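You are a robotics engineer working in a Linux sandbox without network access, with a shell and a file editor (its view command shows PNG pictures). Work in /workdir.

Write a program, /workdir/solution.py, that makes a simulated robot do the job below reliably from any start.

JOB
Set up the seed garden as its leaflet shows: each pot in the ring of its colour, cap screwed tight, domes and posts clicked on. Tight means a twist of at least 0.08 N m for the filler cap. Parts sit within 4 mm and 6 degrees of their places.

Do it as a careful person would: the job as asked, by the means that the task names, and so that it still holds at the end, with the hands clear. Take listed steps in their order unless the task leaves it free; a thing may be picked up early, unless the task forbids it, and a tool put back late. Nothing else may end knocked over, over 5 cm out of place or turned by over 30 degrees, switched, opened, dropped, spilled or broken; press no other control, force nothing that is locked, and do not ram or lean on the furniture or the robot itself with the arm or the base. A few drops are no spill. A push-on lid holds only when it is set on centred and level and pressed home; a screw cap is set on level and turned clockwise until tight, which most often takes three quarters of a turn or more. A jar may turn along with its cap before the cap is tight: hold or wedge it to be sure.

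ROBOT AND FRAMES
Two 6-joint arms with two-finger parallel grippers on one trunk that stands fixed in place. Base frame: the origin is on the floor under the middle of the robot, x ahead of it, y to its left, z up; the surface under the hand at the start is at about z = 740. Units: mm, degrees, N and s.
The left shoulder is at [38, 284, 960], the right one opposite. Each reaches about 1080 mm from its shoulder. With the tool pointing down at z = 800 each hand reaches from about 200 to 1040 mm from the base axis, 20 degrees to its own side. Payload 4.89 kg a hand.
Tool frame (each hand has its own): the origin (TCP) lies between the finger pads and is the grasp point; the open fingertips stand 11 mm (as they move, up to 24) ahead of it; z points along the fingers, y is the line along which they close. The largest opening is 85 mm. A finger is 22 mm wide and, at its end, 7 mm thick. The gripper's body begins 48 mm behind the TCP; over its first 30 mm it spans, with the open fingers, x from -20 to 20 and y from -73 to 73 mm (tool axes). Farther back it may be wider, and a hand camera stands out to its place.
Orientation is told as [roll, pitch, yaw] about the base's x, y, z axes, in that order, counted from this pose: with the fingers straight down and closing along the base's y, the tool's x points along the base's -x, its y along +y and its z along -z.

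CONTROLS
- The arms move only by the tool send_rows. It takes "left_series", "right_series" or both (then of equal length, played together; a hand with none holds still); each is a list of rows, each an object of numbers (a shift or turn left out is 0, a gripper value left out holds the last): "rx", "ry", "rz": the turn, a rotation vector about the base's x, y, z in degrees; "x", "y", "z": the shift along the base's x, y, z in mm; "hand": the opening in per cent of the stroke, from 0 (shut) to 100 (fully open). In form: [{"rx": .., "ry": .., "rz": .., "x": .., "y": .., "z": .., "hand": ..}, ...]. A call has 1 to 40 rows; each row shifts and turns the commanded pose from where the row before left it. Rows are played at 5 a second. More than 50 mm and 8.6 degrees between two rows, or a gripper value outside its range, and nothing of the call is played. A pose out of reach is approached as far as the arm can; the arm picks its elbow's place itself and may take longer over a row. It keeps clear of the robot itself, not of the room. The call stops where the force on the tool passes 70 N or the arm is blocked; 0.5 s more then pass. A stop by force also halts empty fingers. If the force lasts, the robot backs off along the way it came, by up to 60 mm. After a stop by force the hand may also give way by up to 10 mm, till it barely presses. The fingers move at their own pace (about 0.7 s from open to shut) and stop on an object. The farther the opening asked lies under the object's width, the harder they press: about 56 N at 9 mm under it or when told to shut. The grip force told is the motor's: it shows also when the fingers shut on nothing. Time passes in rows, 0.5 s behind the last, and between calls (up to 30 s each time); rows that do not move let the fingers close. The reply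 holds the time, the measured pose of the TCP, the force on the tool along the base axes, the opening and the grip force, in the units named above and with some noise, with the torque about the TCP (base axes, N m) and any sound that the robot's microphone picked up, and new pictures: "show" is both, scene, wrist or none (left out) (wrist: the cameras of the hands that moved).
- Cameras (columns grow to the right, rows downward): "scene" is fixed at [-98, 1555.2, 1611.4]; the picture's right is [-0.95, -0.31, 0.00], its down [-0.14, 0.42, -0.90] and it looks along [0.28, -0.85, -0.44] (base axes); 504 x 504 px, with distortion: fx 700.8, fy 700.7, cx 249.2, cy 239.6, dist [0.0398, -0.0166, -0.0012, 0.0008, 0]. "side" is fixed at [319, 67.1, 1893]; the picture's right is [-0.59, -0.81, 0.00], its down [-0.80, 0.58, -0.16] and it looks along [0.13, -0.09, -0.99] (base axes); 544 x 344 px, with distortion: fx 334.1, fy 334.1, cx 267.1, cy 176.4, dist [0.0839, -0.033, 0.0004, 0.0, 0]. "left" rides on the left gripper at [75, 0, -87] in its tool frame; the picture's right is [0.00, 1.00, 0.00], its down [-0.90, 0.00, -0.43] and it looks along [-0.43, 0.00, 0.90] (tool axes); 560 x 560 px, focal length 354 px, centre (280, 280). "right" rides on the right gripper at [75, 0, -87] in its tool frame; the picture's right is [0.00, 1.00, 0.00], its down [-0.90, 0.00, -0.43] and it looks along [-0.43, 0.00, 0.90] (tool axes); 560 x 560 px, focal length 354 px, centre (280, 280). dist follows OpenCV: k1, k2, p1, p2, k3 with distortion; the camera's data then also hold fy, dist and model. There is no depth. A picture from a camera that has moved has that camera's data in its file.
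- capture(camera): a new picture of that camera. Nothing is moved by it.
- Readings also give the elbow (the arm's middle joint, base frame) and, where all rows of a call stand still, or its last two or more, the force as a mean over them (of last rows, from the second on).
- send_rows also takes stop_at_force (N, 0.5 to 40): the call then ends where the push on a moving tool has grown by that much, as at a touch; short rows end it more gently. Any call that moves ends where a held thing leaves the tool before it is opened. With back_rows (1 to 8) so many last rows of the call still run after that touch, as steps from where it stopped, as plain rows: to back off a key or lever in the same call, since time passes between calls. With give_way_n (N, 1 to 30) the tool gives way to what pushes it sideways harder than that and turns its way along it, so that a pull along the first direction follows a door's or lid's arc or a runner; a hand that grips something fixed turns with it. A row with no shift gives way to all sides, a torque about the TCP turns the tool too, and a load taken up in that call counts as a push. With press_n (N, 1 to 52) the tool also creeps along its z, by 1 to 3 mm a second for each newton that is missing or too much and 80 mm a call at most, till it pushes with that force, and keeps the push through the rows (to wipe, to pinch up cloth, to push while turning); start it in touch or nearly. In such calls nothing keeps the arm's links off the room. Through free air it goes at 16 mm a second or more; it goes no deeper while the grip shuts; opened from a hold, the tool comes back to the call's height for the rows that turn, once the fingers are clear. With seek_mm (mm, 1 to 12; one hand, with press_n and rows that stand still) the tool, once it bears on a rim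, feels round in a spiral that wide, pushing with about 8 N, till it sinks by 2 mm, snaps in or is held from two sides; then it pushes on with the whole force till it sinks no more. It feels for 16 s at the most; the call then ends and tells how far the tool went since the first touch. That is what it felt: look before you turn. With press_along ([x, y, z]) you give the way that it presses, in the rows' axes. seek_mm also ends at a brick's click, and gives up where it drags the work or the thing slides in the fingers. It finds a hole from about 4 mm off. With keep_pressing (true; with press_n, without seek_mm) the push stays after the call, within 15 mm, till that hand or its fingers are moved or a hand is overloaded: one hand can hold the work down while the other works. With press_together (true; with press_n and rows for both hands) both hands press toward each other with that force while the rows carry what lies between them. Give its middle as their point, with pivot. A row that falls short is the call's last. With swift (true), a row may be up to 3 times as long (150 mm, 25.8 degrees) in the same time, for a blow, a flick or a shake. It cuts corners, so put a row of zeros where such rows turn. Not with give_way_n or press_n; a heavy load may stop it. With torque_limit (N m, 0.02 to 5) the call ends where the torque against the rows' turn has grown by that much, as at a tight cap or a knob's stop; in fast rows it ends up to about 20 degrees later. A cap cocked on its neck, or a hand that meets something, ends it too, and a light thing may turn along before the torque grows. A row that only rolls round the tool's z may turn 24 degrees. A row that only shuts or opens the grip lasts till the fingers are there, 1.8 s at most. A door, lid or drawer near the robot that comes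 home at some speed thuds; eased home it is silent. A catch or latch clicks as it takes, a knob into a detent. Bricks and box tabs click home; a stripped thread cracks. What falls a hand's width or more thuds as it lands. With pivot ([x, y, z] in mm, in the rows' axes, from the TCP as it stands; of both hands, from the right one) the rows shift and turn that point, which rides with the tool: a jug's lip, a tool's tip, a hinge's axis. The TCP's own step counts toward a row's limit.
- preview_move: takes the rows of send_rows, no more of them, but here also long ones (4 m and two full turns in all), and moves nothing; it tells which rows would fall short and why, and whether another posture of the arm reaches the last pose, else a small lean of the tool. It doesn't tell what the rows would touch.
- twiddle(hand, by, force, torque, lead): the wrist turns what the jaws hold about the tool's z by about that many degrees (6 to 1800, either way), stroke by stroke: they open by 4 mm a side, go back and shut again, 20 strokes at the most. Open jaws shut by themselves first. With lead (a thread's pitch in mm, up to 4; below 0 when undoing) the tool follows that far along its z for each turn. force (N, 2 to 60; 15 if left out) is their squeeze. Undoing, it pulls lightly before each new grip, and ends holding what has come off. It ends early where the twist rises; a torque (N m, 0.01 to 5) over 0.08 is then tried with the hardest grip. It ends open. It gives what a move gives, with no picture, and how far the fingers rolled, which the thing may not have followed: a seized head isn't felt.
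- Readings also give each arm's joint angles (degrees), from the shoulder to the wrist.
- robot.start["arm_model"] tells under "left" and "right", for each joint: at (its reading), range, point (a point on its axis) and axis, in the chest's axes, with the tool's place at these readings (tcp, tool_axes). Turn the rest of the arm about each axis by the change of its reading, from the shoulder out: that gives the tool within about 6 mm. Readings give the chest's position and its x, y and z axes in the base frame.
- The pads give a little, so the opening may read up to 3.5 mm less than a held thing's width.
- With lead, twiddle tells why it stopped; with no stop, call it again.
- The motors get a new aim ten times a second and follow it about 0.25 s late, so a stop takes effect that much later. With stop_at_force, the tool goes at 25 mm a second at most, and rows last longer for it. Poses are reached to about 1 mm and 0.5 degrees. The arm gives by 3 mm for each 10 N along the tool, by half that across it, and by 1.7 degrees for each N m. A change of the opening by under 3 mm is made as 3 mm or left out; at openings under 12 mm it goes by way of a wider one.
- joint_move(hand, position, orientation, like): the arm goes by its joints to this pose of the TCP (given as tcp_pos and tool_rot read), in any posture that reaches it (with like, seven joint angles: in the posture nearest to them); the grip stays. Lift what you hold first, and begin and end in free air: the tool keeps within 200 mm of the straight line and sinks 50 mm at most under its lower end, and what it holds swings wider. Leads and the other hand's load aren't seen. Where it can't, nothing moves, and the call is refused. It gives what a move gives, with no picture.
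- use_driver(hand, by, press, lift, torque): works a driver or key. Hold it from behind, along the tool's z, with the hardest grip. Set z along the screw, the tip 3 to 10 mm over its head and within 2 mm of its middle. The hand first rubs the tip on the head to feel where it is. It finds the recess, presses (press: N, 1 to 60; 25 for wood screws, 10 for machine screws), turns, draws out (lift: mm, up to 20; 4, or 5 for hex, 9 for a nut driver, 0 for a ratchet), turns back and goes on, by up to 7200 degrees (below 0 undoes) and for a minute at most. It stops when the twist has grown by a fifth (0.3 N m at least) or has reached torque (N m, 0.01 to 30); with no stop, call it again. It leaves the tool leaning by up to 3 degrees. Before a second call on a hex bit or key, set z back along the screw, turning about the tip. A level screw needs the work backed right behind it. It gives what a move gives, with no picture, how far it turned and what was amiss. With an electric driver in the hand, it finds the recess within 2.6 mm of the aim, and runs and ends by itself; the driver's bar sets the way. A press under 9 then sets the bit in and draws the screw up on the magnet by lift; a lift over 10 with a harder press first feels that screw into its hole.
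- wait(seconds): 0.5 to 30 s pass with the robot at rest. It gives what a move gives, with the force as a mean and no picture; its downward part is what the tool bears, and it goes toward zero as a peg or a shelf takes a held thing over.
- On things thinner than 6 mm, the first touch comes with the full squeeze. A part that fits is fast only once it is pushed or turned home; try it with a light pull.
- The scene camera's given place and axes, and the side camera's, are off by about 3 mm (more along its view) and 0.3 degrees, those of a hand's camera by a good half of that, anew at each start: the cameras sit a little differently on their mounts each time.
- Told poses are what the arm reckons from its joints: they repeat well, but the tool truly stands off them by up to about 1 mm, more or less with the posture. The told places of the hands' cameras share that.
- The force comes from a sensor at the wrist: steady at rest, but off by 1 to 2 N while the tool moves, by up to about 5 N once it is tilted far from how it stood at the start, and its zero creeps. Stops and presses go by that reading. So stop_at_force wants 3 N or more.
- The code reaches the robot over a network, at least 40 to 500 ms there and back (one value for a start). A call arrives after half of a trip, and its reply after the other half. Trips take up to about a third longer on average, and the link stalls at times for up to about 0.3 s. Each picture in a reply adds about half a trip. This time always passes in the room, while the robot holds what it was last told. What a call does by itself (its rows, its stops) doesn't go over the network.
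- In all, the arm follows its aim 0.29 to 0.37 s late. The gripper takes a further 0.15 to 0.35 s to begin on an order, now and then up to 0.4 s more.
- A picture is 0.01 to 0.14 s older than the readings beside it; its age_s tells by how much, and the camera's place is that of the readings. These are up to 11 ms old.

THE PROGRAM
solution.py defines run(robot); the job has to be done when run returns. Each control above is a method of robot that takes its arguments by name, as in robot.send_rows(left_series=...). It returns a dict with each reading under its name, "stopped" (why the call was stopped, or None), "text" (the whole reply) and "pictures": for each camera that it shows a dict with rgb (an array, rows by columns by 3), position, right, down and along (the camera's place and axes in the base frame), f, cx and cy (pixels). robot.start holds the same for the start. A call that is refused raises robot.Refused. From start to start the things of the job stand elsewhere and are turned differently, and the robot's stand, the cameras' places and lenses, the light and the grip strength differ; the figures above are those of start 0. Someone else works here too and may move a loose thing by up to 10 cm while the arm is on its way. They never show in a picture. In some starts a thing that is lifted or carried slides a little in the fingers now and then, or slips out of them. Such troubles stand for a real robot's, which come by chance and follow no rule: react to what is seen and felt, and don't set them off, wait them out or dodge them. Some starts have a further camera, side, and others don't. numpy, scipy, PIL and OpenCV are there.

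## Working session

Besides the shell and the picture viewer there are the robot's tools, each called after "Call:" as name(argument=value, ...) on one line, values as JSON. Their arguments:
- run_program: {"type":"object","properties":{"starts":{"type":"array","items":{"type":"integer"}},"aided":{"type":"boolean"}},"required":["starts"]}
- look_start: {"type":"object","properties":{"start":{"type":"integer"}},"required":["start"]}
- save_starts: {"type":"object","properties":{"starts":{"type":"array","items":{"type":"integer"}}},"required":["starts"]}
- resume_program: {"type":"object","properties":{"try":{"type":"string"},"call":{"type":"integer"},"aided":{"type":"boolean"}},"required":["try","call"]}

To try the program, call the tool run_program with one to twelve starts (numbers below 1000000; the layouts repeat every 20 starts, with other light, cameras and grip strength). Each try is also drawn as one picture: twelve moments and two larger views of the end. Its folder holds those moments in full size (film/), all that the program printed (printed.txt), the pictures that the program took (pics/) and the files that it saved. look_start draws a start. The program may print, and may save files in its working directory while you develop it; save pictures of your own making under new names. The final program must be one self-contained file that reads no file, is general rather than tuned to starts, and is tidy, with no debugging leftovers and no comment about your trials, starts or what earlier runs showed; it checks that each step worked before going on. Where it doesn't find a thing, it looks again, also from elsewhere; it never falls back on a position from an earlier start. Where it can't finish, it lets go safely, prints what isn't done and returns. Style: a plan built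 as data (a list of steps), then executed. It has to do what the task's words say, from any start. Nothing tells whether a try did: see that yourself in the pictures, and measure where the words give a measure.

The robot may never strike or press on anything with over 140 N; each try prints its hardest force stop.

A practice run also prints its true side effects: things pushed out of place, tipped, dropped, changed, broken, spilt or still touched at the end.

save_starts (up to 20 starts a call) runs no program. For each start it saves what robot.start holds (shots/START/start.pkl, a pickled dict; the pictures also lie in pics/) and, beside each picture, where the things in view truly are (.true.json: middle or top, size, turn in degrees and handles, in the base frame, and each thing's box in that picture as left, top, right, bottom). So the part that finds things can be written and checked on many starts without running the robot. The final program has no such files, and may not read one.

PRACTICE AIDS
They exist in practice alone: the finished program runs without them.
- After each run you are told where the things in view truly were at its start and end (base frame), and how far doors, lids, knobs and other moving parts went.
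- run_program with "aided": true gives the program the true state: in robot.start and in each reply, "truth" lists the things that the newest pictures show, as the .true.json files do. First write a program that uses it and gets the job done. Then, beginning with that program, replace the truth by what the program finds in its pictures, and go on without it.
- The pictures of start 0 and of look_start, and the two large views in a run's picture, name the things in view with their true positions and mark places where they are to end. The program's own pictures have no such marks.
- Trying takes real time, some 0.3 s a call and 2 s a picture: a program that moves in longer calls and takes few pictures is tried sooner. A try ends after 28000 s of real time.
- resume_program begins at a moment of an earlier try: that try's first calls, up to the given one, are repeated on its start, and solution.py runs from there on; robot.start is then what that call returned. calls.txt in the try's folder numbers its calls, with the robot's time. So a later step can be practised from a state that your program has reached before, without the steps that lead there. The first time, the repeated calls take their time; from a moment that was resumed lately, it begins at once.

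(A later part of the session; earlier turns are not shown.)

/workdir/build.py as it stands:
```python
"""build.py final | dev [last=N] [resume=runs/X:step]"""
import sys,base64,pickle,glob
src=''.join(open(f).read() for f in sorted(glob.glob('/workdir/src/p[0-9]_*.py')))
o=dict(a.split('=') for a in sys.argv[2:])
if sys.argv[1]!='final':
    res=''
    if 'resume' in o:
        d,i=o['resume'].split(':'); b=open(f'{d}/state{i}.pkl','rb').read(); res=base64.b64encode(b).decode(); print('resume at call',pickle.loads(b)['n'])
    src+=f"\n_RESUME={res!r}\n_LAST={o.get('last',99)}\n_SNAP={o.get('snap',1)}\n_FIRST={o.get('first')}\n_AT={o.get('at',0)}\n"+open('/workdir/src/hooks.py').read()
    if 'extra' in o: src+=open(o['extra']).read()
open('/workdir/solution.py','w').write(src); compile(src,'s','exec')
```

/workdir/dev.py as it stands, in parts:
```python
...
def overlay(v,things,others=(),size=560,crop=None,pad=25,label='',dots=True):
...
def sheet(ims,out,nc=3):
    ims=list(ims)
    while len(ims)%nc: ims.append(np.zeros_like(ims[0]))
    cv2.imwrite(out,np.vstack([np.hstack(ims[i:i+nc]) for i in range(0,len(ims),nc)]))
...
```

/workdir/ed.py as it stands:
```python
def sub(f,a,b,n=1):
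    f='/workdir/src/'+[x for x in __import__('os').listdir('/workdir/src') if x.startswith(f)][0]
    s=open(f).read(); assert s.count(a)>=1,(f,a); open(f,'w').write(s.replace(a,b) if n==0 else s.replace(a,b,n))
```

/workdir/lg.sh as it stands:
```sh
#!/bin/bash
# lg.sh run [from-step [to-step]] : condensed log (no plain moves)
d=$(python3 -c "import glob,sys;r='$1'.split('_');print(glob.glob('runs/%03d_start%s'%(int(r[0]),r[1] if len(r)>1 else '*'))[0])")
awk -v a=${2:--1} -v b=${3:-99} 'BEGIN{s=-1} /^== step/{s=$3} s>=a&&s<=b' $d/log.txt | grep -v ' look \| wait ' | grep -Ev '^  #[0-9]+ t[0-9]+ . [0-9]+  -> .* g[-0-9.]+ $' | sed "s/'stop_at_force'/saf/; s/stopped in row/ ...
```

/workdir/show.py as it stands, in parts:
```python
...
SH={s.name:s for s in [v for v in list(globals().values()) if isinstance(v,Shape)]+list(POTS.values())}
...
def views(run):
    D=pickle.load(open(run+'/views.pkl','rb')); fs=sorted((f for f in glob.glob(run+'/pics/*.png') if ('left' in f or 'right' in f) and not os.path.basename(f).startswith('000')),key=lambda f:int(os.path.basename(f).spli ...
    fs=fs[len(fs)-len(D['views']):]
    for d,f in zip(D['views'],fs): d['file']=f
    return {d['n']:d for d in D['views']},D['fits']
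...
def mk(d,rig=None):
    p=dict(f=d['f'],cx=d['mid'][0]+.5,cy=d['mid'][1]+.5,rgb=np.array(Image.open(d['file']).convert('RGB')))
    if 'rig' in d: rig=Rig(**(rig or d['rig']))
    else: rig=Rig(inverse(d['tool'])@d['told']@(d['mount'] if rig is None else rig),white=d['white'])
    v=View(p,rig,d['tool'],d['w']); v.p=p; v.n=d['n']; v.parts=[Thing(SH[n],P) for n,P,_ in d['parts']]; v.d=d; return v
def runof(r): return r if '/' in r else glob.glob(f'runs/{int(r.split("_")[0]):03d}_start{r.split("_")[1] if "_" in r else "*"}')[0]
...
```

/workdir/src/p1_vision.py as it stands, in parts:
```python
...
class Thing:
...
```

```bash
cd /workdir && cat > /tmp/e.py <<'E'
from ed import sub
sub('p1','''# Colour: hue, hue tolerance, least saturation, most saturation, least value, most value.
COLOURS = {
    "sage": (143, 24, 0.08, 0.42, 0.12, 2), "red": (1, 9, 0.42, 2, 0.2, 2),
    "green": (121, 14, 0.24, 2, 0.05, 2), "purple": (264, 16, 0.22, 2, 0.05, 2),
    "yellow": (48, 12, 0.36, 2, 0.12, 2), "orange": (19, 11, 0.45, 2, 0.12, 2),
    "brown": (23, 8, 0.25, 0.75, 0.05, 0.85), "blue": (203, 18, 0.07, 0.5, 0.15, 2)}''',
'''# Colour: hue, its tolerance, its drift in glare, least and most saturation, least and most value.
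COLOURS = {
    "sage": (143, 24, 0, 0.08, 0.42, 0.12, 2), "red": (1, 9, 0, 0.42, 2, 0.2, 2),
    "green": (119, 16, 2, 0.22, 2, 0.05, 2), "purple": (266, 18, 0, 0.22, 2, 0.05, 2),
    "yellow": (48, 12, 19, 0.36, 2, 0.12, 2), "orange": (19, 11, 2, 0.45, 2, 0.12, 2),
    "brown": (23, 8, 0, 0.25, 0.75, 0.05, 0.85), "blue": (203, 18, 0, 0.07, 0.5, 0.15, 2)}''')
sub('p1','''middle, tolerance, s_low, s_high, v_low, v_high = COLOURS[cue]''','''middle, tolerance, drift, s_low, s_high, v_low, v_high = COLOURS[cue]''')
sub('p1','''tolerance, s_low = tolerance + 10 * glare, s_low * (1 - 0.4 * glare)''','''middle, tolerance, s_low = middle + drift * glare, tolerance + 10 * glare, s_low * (1 - 0.4 * glare)''')
E
PYTHONPATH=. python3 /tmp/e.py; python3 t8.py;  python3 show.py 25_16 t1.png 400 3 178r 216r 248r; python3 show.py 32_14 t2.png 400 3 46 49 49c; python3 -c "
import cv2,numpy as np
cv2.imwrite('t.png',np.vstack([cv2.imread('t1.png'),cv2.imread('t2.png')]))"
```

```text
runs green 279 own [0.42 0.83 0.97] rival [0.   0.01 0.08] worst [('032_start7', 329, 0.42, 0.03), ('032_start7', 332, 0.46, 0.0), ('29_start14', 292, 0.48, 0.01)]
runs purple 130 own [0.38 0.97 1.  ] rival [0.  0.  0.1] worst [('032_start3', 347, 0.38, 0.1), ('032_start3', 350, 0.44, 0.03), ('32_start14', 216, 0.94, 0.0)]
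runs yellow 191 own [0.91 0.97 1.  ] rival [0. 0. 0.] worst [('25_start12', 175, 0.91, 0.0), ('29_start14', 223, 0.93, 0.0), ('032_start3', 276, 0.93, 0.0)]
runs orange 129 own [0.45 0.91 1.  ] rival [0.  0.  0.2] worst [('032_start3', 14, 0.62, 0.2), ('032_start7', 218, 0.45, 0.0), ('032_start7', 215, 0.56, 0.0)]
shots green 19 own [0.66 0.71 0.88] rival [0. 0. 0.] worst [('shots/18', 'right', 0.66, 0.0), ('shots/114', 'right', 0.72, 0.0), ('shots/15', 'right', 0.75, 0.0)]
shots purple 2 own [0.94 0.95 0.97] rival [0. 0. 0.] worst [('shots/12', 'right', 0.94, 0.0), ('shots/112', 'right', 1.0, 0.0)]
shots yellow 35 own [0.96 0.96 1.  ] rival [0. 0. 0.] worst [('shots/12', 'right', 0.96, 0.0), ('shots/104', 'right', 0.96, 0.0), ('shots/103', 'right', 0.96, 0.0)]
shots orange 10 own [0.76 0.78 0.92] rival [0. 0. 0.] worst [('shots/112', 'right', 0.76, 0.0), ('shots/18', 'right', 0.81, 0.0), ('shots/118', 'right', 0.88, 0.0)]
```

View /workdir/t.png

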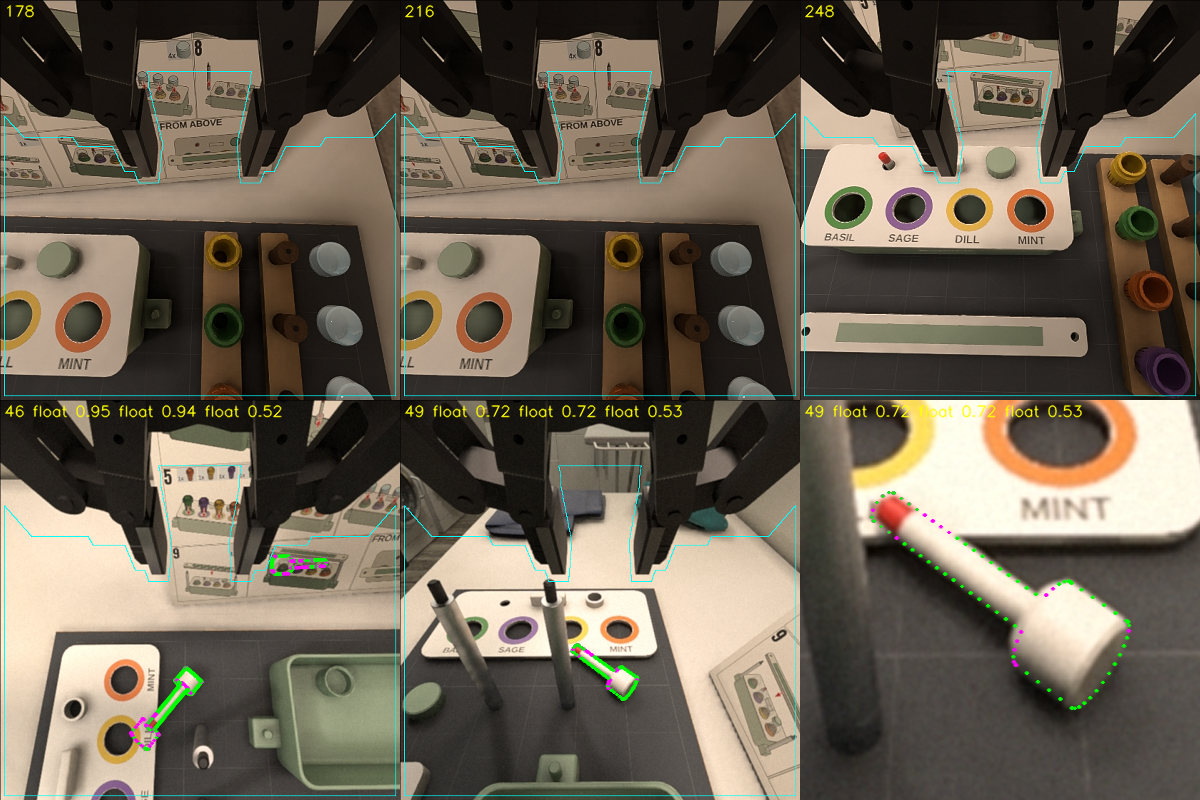

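```bash
cd /workdir && for s in 14 3 7; do echo "--- $s"; W=150 ./lg.sh 32_$s 16 16 | grep -A200 DROPPED | grep -E "fit|search|MISHAP|preview" | awk '!/search/ || /z75/' | grep -v "0\.[0-3][0-9] \[[0-9. -]*\] h" | uniq | head -14 | cut -c1-120; done; W=150 ./lg.sh 32_7 10 10 | grep -A200 DROPPED | grep -E "fit|MISHAP|preview" | head -8;  W=150 ./lg.sh 32_3 9 9 | grep -A200 DROPPED | grep -E "fit|MISHAP|preview|search" | grep -v " 0.00 \[[0-9. -]*\] h" | head -12
```

```text
--- 14
  MISHAP practice drop
     search post #673 z751 1.0s 0.44 [523 257 751]; 0.30 [486 268 751]
     search post #673 z751 7.4s 0.46 [421 212 758]; 0.35 [281 210 758]
     fit post [673, 676] 0.56 [421.1 207.0 759.4] h-7.7 l91.6 d[-0.3 -4.8 1.2] 
     fit post [673, 676] 0.44 [256.3 206.9 760.9] h-140.7 l90.7 d[-0.5 -5.6 2.6] 
     search post #679 z751 0.9s 0.34 [483 257 751]; 0.30 [449 255 751]
     search post #679 z751 7.1s 0.45 [421 212 758]; 0.40 [288 213 759]
     fit post [679, 682] 0.51 [420.7 206.9 759.8] h-14.0 l91.1 d[0.2 -5.1 1.3] 
     search post #685 z751 0.8s 0.48 [525 241 751]; 0.35 [485 301 751]
     search post #685 z751 7.6s 0.41 [300 370 759]; 0.37 [319 461 759]
     search post #691 z751 1.0s 0.38 [526 276 751]; 0.30 [484 246 751]
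     search post #691 z751 7.6s 0.17 [508 39 758]; 0.09 [485 -35 758]
     search post #697 z751 0.9s 0.24 [407 224 751]; 0.23 [555 199 751]
     search post #697 z751 7.1s 0.31 [616 147 758]; 0.27 [611 171 759]
--- 3
  MISHAP practice drop
     search post #828 z751 1.1s 0.48 [503 372 751]; 0.26 [386 336 751]
     search post #828 z751 7.3s 0.64 [400 324 758]; 0.49 [260 332 758]
     fit post [828, 831] 0.62 [399.6 323.4 753.7] h170.2 l88.6 d[-0.1 -0.8 -4.4] 
     fit post [828, 831] 0.50 [259.7 331.5 755.2] h173.6 l90.5 d[0.1 -0.5 -2.8] 
     preview left hand would fall short: row 2, 3, 4 (row 2: the arm would meet the robot's body; short by 20.0 mm and 1
     preview left hand would fall short: row 2, 3, 4 (row 2: the arm would meet the robot's body; short by 17.0 mm and 1
     preview left hand would fall short: row 2, 3, 4 (row 2: the arm would meet the robot's body; short by 12.0 mm and 9
     preview left hand would fall short: row 2, 3, 4 (row 2: the arm would meet the robot's body; short by 4.0 mm and 3.
     preview left hand would fall short: row 2, 3, 4 (row 2: the arm would meet the robot's body; short by 20.0 mm and 1
     preview left hand would fall short: row 2, 3, 4 (row 2: the arm would meet the robot's body; short by 17.0 mm and 1
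     preview left hand would fall short: row 2, 3, 4 (row 2: the arm would meet the robot's body; short by 12.0 mm and 9
     preview left hand would fall short: row 2, 3, 4 (row 2: the arm would meet the robot's body; short by 4.0 mm and 3.
  MISHAP there is no room to take hold of the post 1
--- 7
  MISHAP practice drop
     search post #650 z750 1.0s 0.26 [435 115 751]; 0.24 [458 274 750]
     search post #650 z750 6.8s 0.75 [455 41 758]; 0.61 [278 217 758]
     fit post [650, 653] 0.75 [455.0 40.9 758.4] h-89.3 l91.3 d[0.0 -0.2 0.2] 
     fit post [650, 653] 0.42 [276.6 215.6 752.9] h37.5 l90.2 d[-1.2 -1.0 -5.2] 
     fit post [650, 653] 0.41 [276.2 372.2 752.9] h35.7 l90.2 d[-1.5 -2.0 -5.9] 
     search post #656 z750 0.8s 0.34 [459 275 750]; 0.26 [420 274 750]
     search post #656 z750 6.6s 0.43 [219 233 758]; 0.41 [399 235 758]
     fit post [656, 659] 0.43 [219.7 234.2 762.3] h172.6 l91.7 d[0.5 1.1 4.3] 
     fit post [656, 659] 0.50 [398.9 229.7 759.6] h-20.7 l91.1 d[0.2 -5.1 1.8] 
     search post #662 z750 0.8s 0.48 [370 227 751]; 0.39 [501 257 750]
     search post #662 z750 6.7s 0.43 [278 396 758]; 0.35 [441 482 758]
     search post #668 z750 0.8s 0.38 [502 295 751]; 0.37 [585 136 751]
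     search post #668 z750 6.6s 0.54 [399 235 758]; 0.39 [259 233 758]
  MISHAP practice drop
     fit sponge [443, 446] 0.81 [472.9 -292.3 757.9] h-16.9 l84.2 d[0.3 0.1 -0.6] 
     fit sponge [443, 446] 0.00 [536.9 -306.5 763.7] h-3.8 l94.8 d[-0.6 1.1 5.3] 
     fit sponge [443, 446] 0.00 [537.3 -304.2 761.3] h-179.6 l88.1 d[-0.1 0.8 2.7] 
     fit sponge [443, 446] 0.50 [471.4 -291.4 774.6] h-16.0 l85.1 d[0.1 -0.2 -1.7] 
     fit sponge [443, 446] 0.38 [536.2 -306.1 775.7] h168.3 l84.2 d[0.1 -0.1 -1.3] 
     fit sponge [443, 446] 0.46 [472.2 -291.9 773.9] h-12.9 l78.1 d[1.2 0.4 -2.6] 
     fit sponge [443, 446] 0.00 [467.2 -103.4 751.3] h-42.4 l23.5 d[1.5 8.1 -2.0] 
  MISHAP practice drop
     search sponge #461 z751 0.6s 0.53 [523 -170 751]; 0.00 [583 -153 751]
     search sponge #461 z741 0.5s 0.00 [584 -153 741]; 0.00 [687 -22 741]
     search sponge #461 z751 3.0s 0.79 [714 -155 759]; 0.79 [714 -155 759]
     search sponge #461 z769 2.7s 0.72 [705 -155 777]; 0.53 [643 -153 778]
     search sponge #461 z751 1.0s 0.00 [707 -23 754]; 0.00 [698 -9 754]
     fit sponge [461, 464] 0.29 [629.9 -160.2 778.1] h5.6 l84.1 d[-1.0 -0.8 0.9] 
     search sponge #467 z751 0.6s 0.00 [439 -159 751]; 0.00 [684 -131 751]
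     search sponge #467 z741 0.6s 0.00 [439 -159 741]; 0.00 [438 -182 741]
     search sponge #467 z751 3.2s 0.38 [566 -170 759]; 0.29 [514 -114 759]
     search sponge #467 z769 3.0s 0.36 [563 -169 777]; 0.34 [587 -148 777]
     search sponge #467 z751 1.2s 0.58 [518 -172 754]; 0.53 [512 -184 754]
```

```bash
cd /workdir && python3 show.py 32_14 t1.png 320 4 673 676 679r 682r; python3 show.py 32_3 t2.png 320 4 828 831 461 464; python3 show.py 32_7 t3.png 320 4 650 653 443 446; python3 -c "
import cv2,numpy as np
cv2.imwrite('t.png',np.vstack([cv2.imread(f't{i}.png') for i in (1,2,3)]))"
```

```text
(no output)
```

View /workdir/t.png

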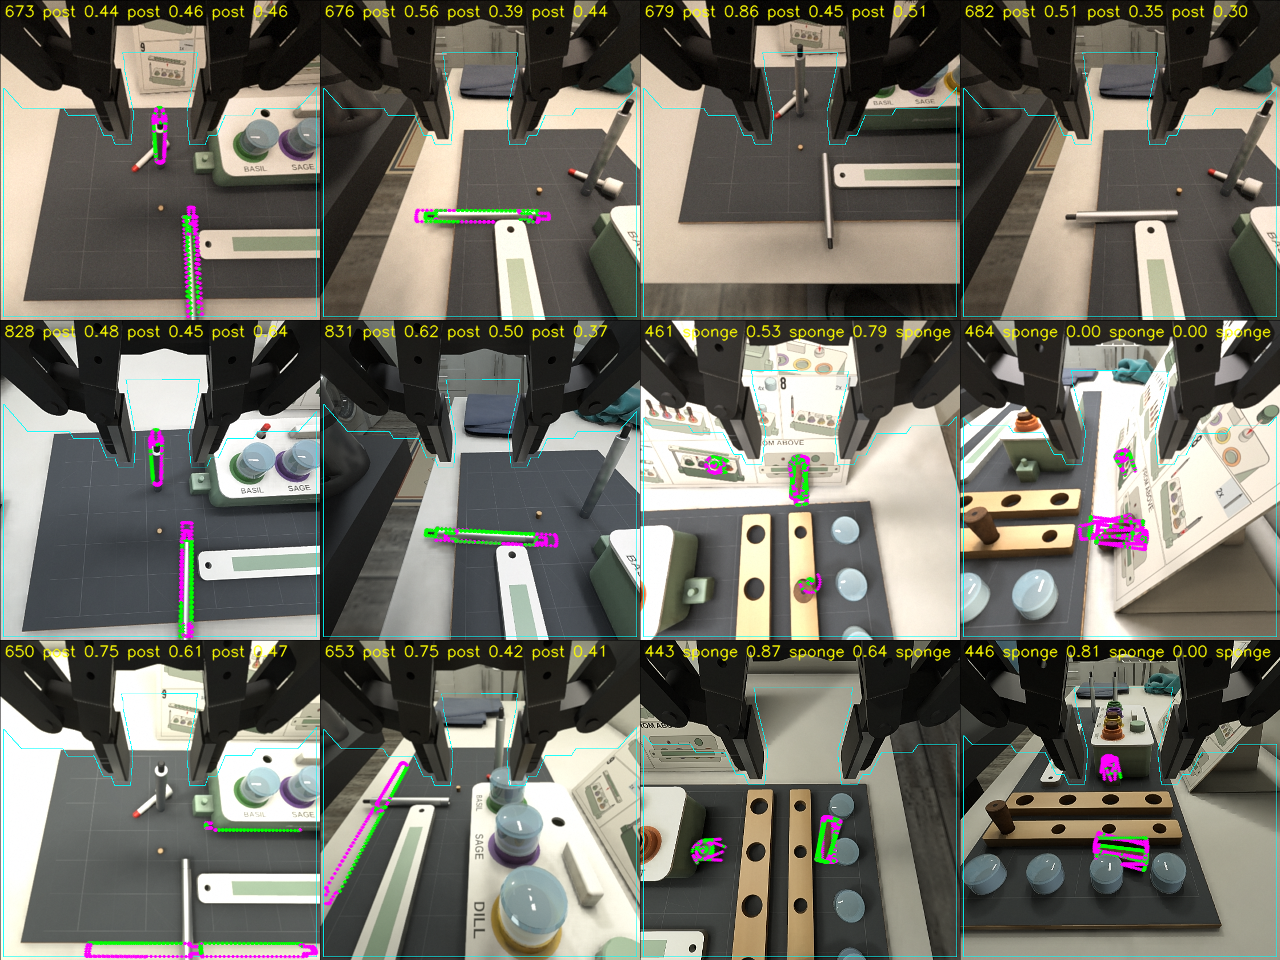

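```bash
cd /workdir && cat > t10.py <<'E'
from show import *
ims=[]
for r,a,b in (('32_14',673,676),('32_3',828,831),('30_14',79,82)):
    V,F=views(runof(r)); fs=sorted([f for f in F if f[0]==[a,b]],key=lambda f:-f[3])
    for n in (a,b):
        v=mk(V[n])
        if fs: t=Thing(SH[fs[0][1]],fs[0][2]); ims.append(overlay(v,[t],[],400,True,label=str(n),dots=n==a or True))
sheet(ims,'t.png',4)
E
python3 t10.py
```

```text
(no output)
```

View /workdir/t.png

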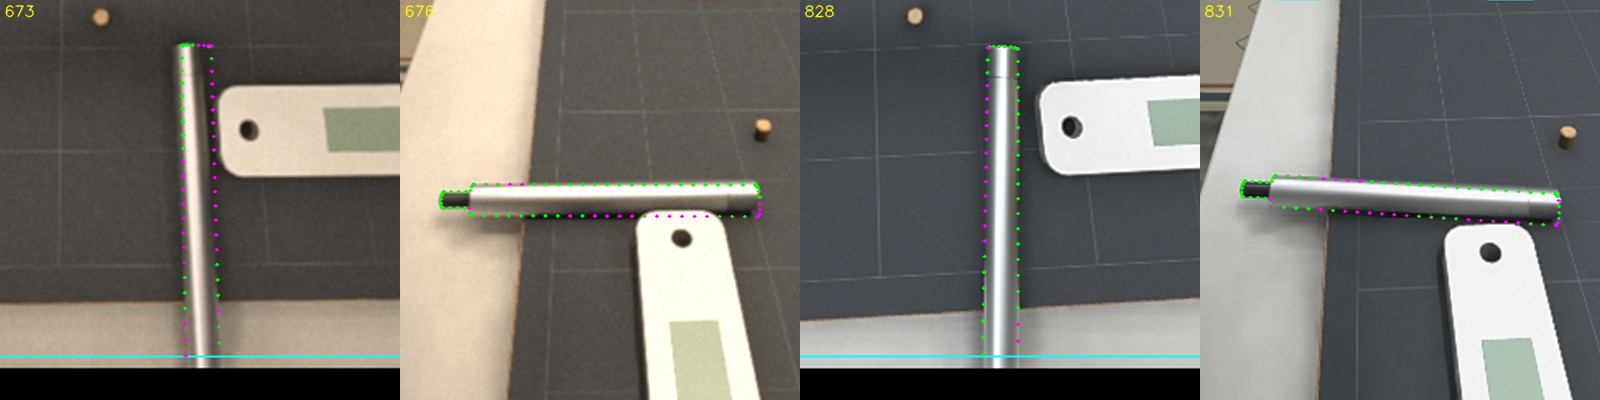

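```bash
cd /workdir && rm -rf src_032 && cp -r src src_032 && python3 build.py dev snap=0; cat stats.py ends.py | head -60
```

```text
import sys,re,glob,collections,numpy as np
S=collections.defaultdict(list); ev=[]
for r in sys.argv[1:]:
  for d in sorted(glob.glob(f'runs/{int(r.split("_")[0]):03d}_start'+(r.split('_')[1] if '_' in r else '*'))):
    step=''
    for l in open(d+'/log.txt'):
        m=re.match(r'== step (\d+) (.*?) ->',l)
        if m: step=m[2]
        m=re.match(r'\s+(follow|load|sits) ([a-z ]+?)(?: \d)? \[([\d, ]+)\] ([\d.]+) ',l)
        if m:
            nm=m[2].split()[-1]; t=re.search(r'TRUE\[(.*?)\]',l); t=np.array(t[1].split(),float) if t else np.zeros(3)
            if np.abs(t).max()>40 or nm in('post','lug'): t=t*0
            S[m[1]+(str(len(m[3].split(','))) if m[1]=='sits' else ''),nm].append((float(m[4]),np.hypot(*t[:2]),abs(t[2]),d[5:]+'#'+m[3].split(',')[0]))
            if m[1]=='load':
                dd=np.array(re.search(r' d\[(.*?)\]',l)[1].split(),float)
                if abs(dd[2])>2.5 or abs(dd[0])>2: ev.append(f'{d[5:]} {step} slide {dd} #{m[3]}')
        if 'MISHAP' in l or 'give_way' in l or 'seek_mm' in l or '!!' in l or 'Traceback' in l or 'limit at' in l or 'left the tool' in l or 'thud' in l: ev.append(f'{d[5:]} {step}: '+re.sub(r'\{.press_n.*?-1\],|T\[.*?\]','',l.strip())[:170])
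for k in sorted(S):
    a=sorted(S[k]); w=max(a,key=lambda x:x[1]); z=max(a,key=lambda x:x[2])
    print(f'{k[0]:6s}{k[1]:7s} n{len(a):3d} min {a[0][0]:.2f} {a[0][3]:18s} {a[min(2,len(a)-1)][0]:.2f} med {a[len(a)//2][0]:.2f} | xy {w[1]:.1f} {w[3]:18s} z {z[2]:.0f} {z[3]}')
print('\n'.join(ev))
import pickle,glob,sys,numpy as np
for d in sorted(sum([glob.glob(f'runs/{int(r):03d}_start*') for r in sys.argv[1:]],[])):
    V=pickle.load(open(d+'/views.pkl','rb'))['views']
    T=[v['truth'] for v in V if v['truth']]
    if not T: continue
    print(d[5:],{t['name'].split()[-1] if 'pot' not in t['name'] else t['name'].split()[0]:t['tilt'] for t in T[-1] if t['tilt']>0})
```

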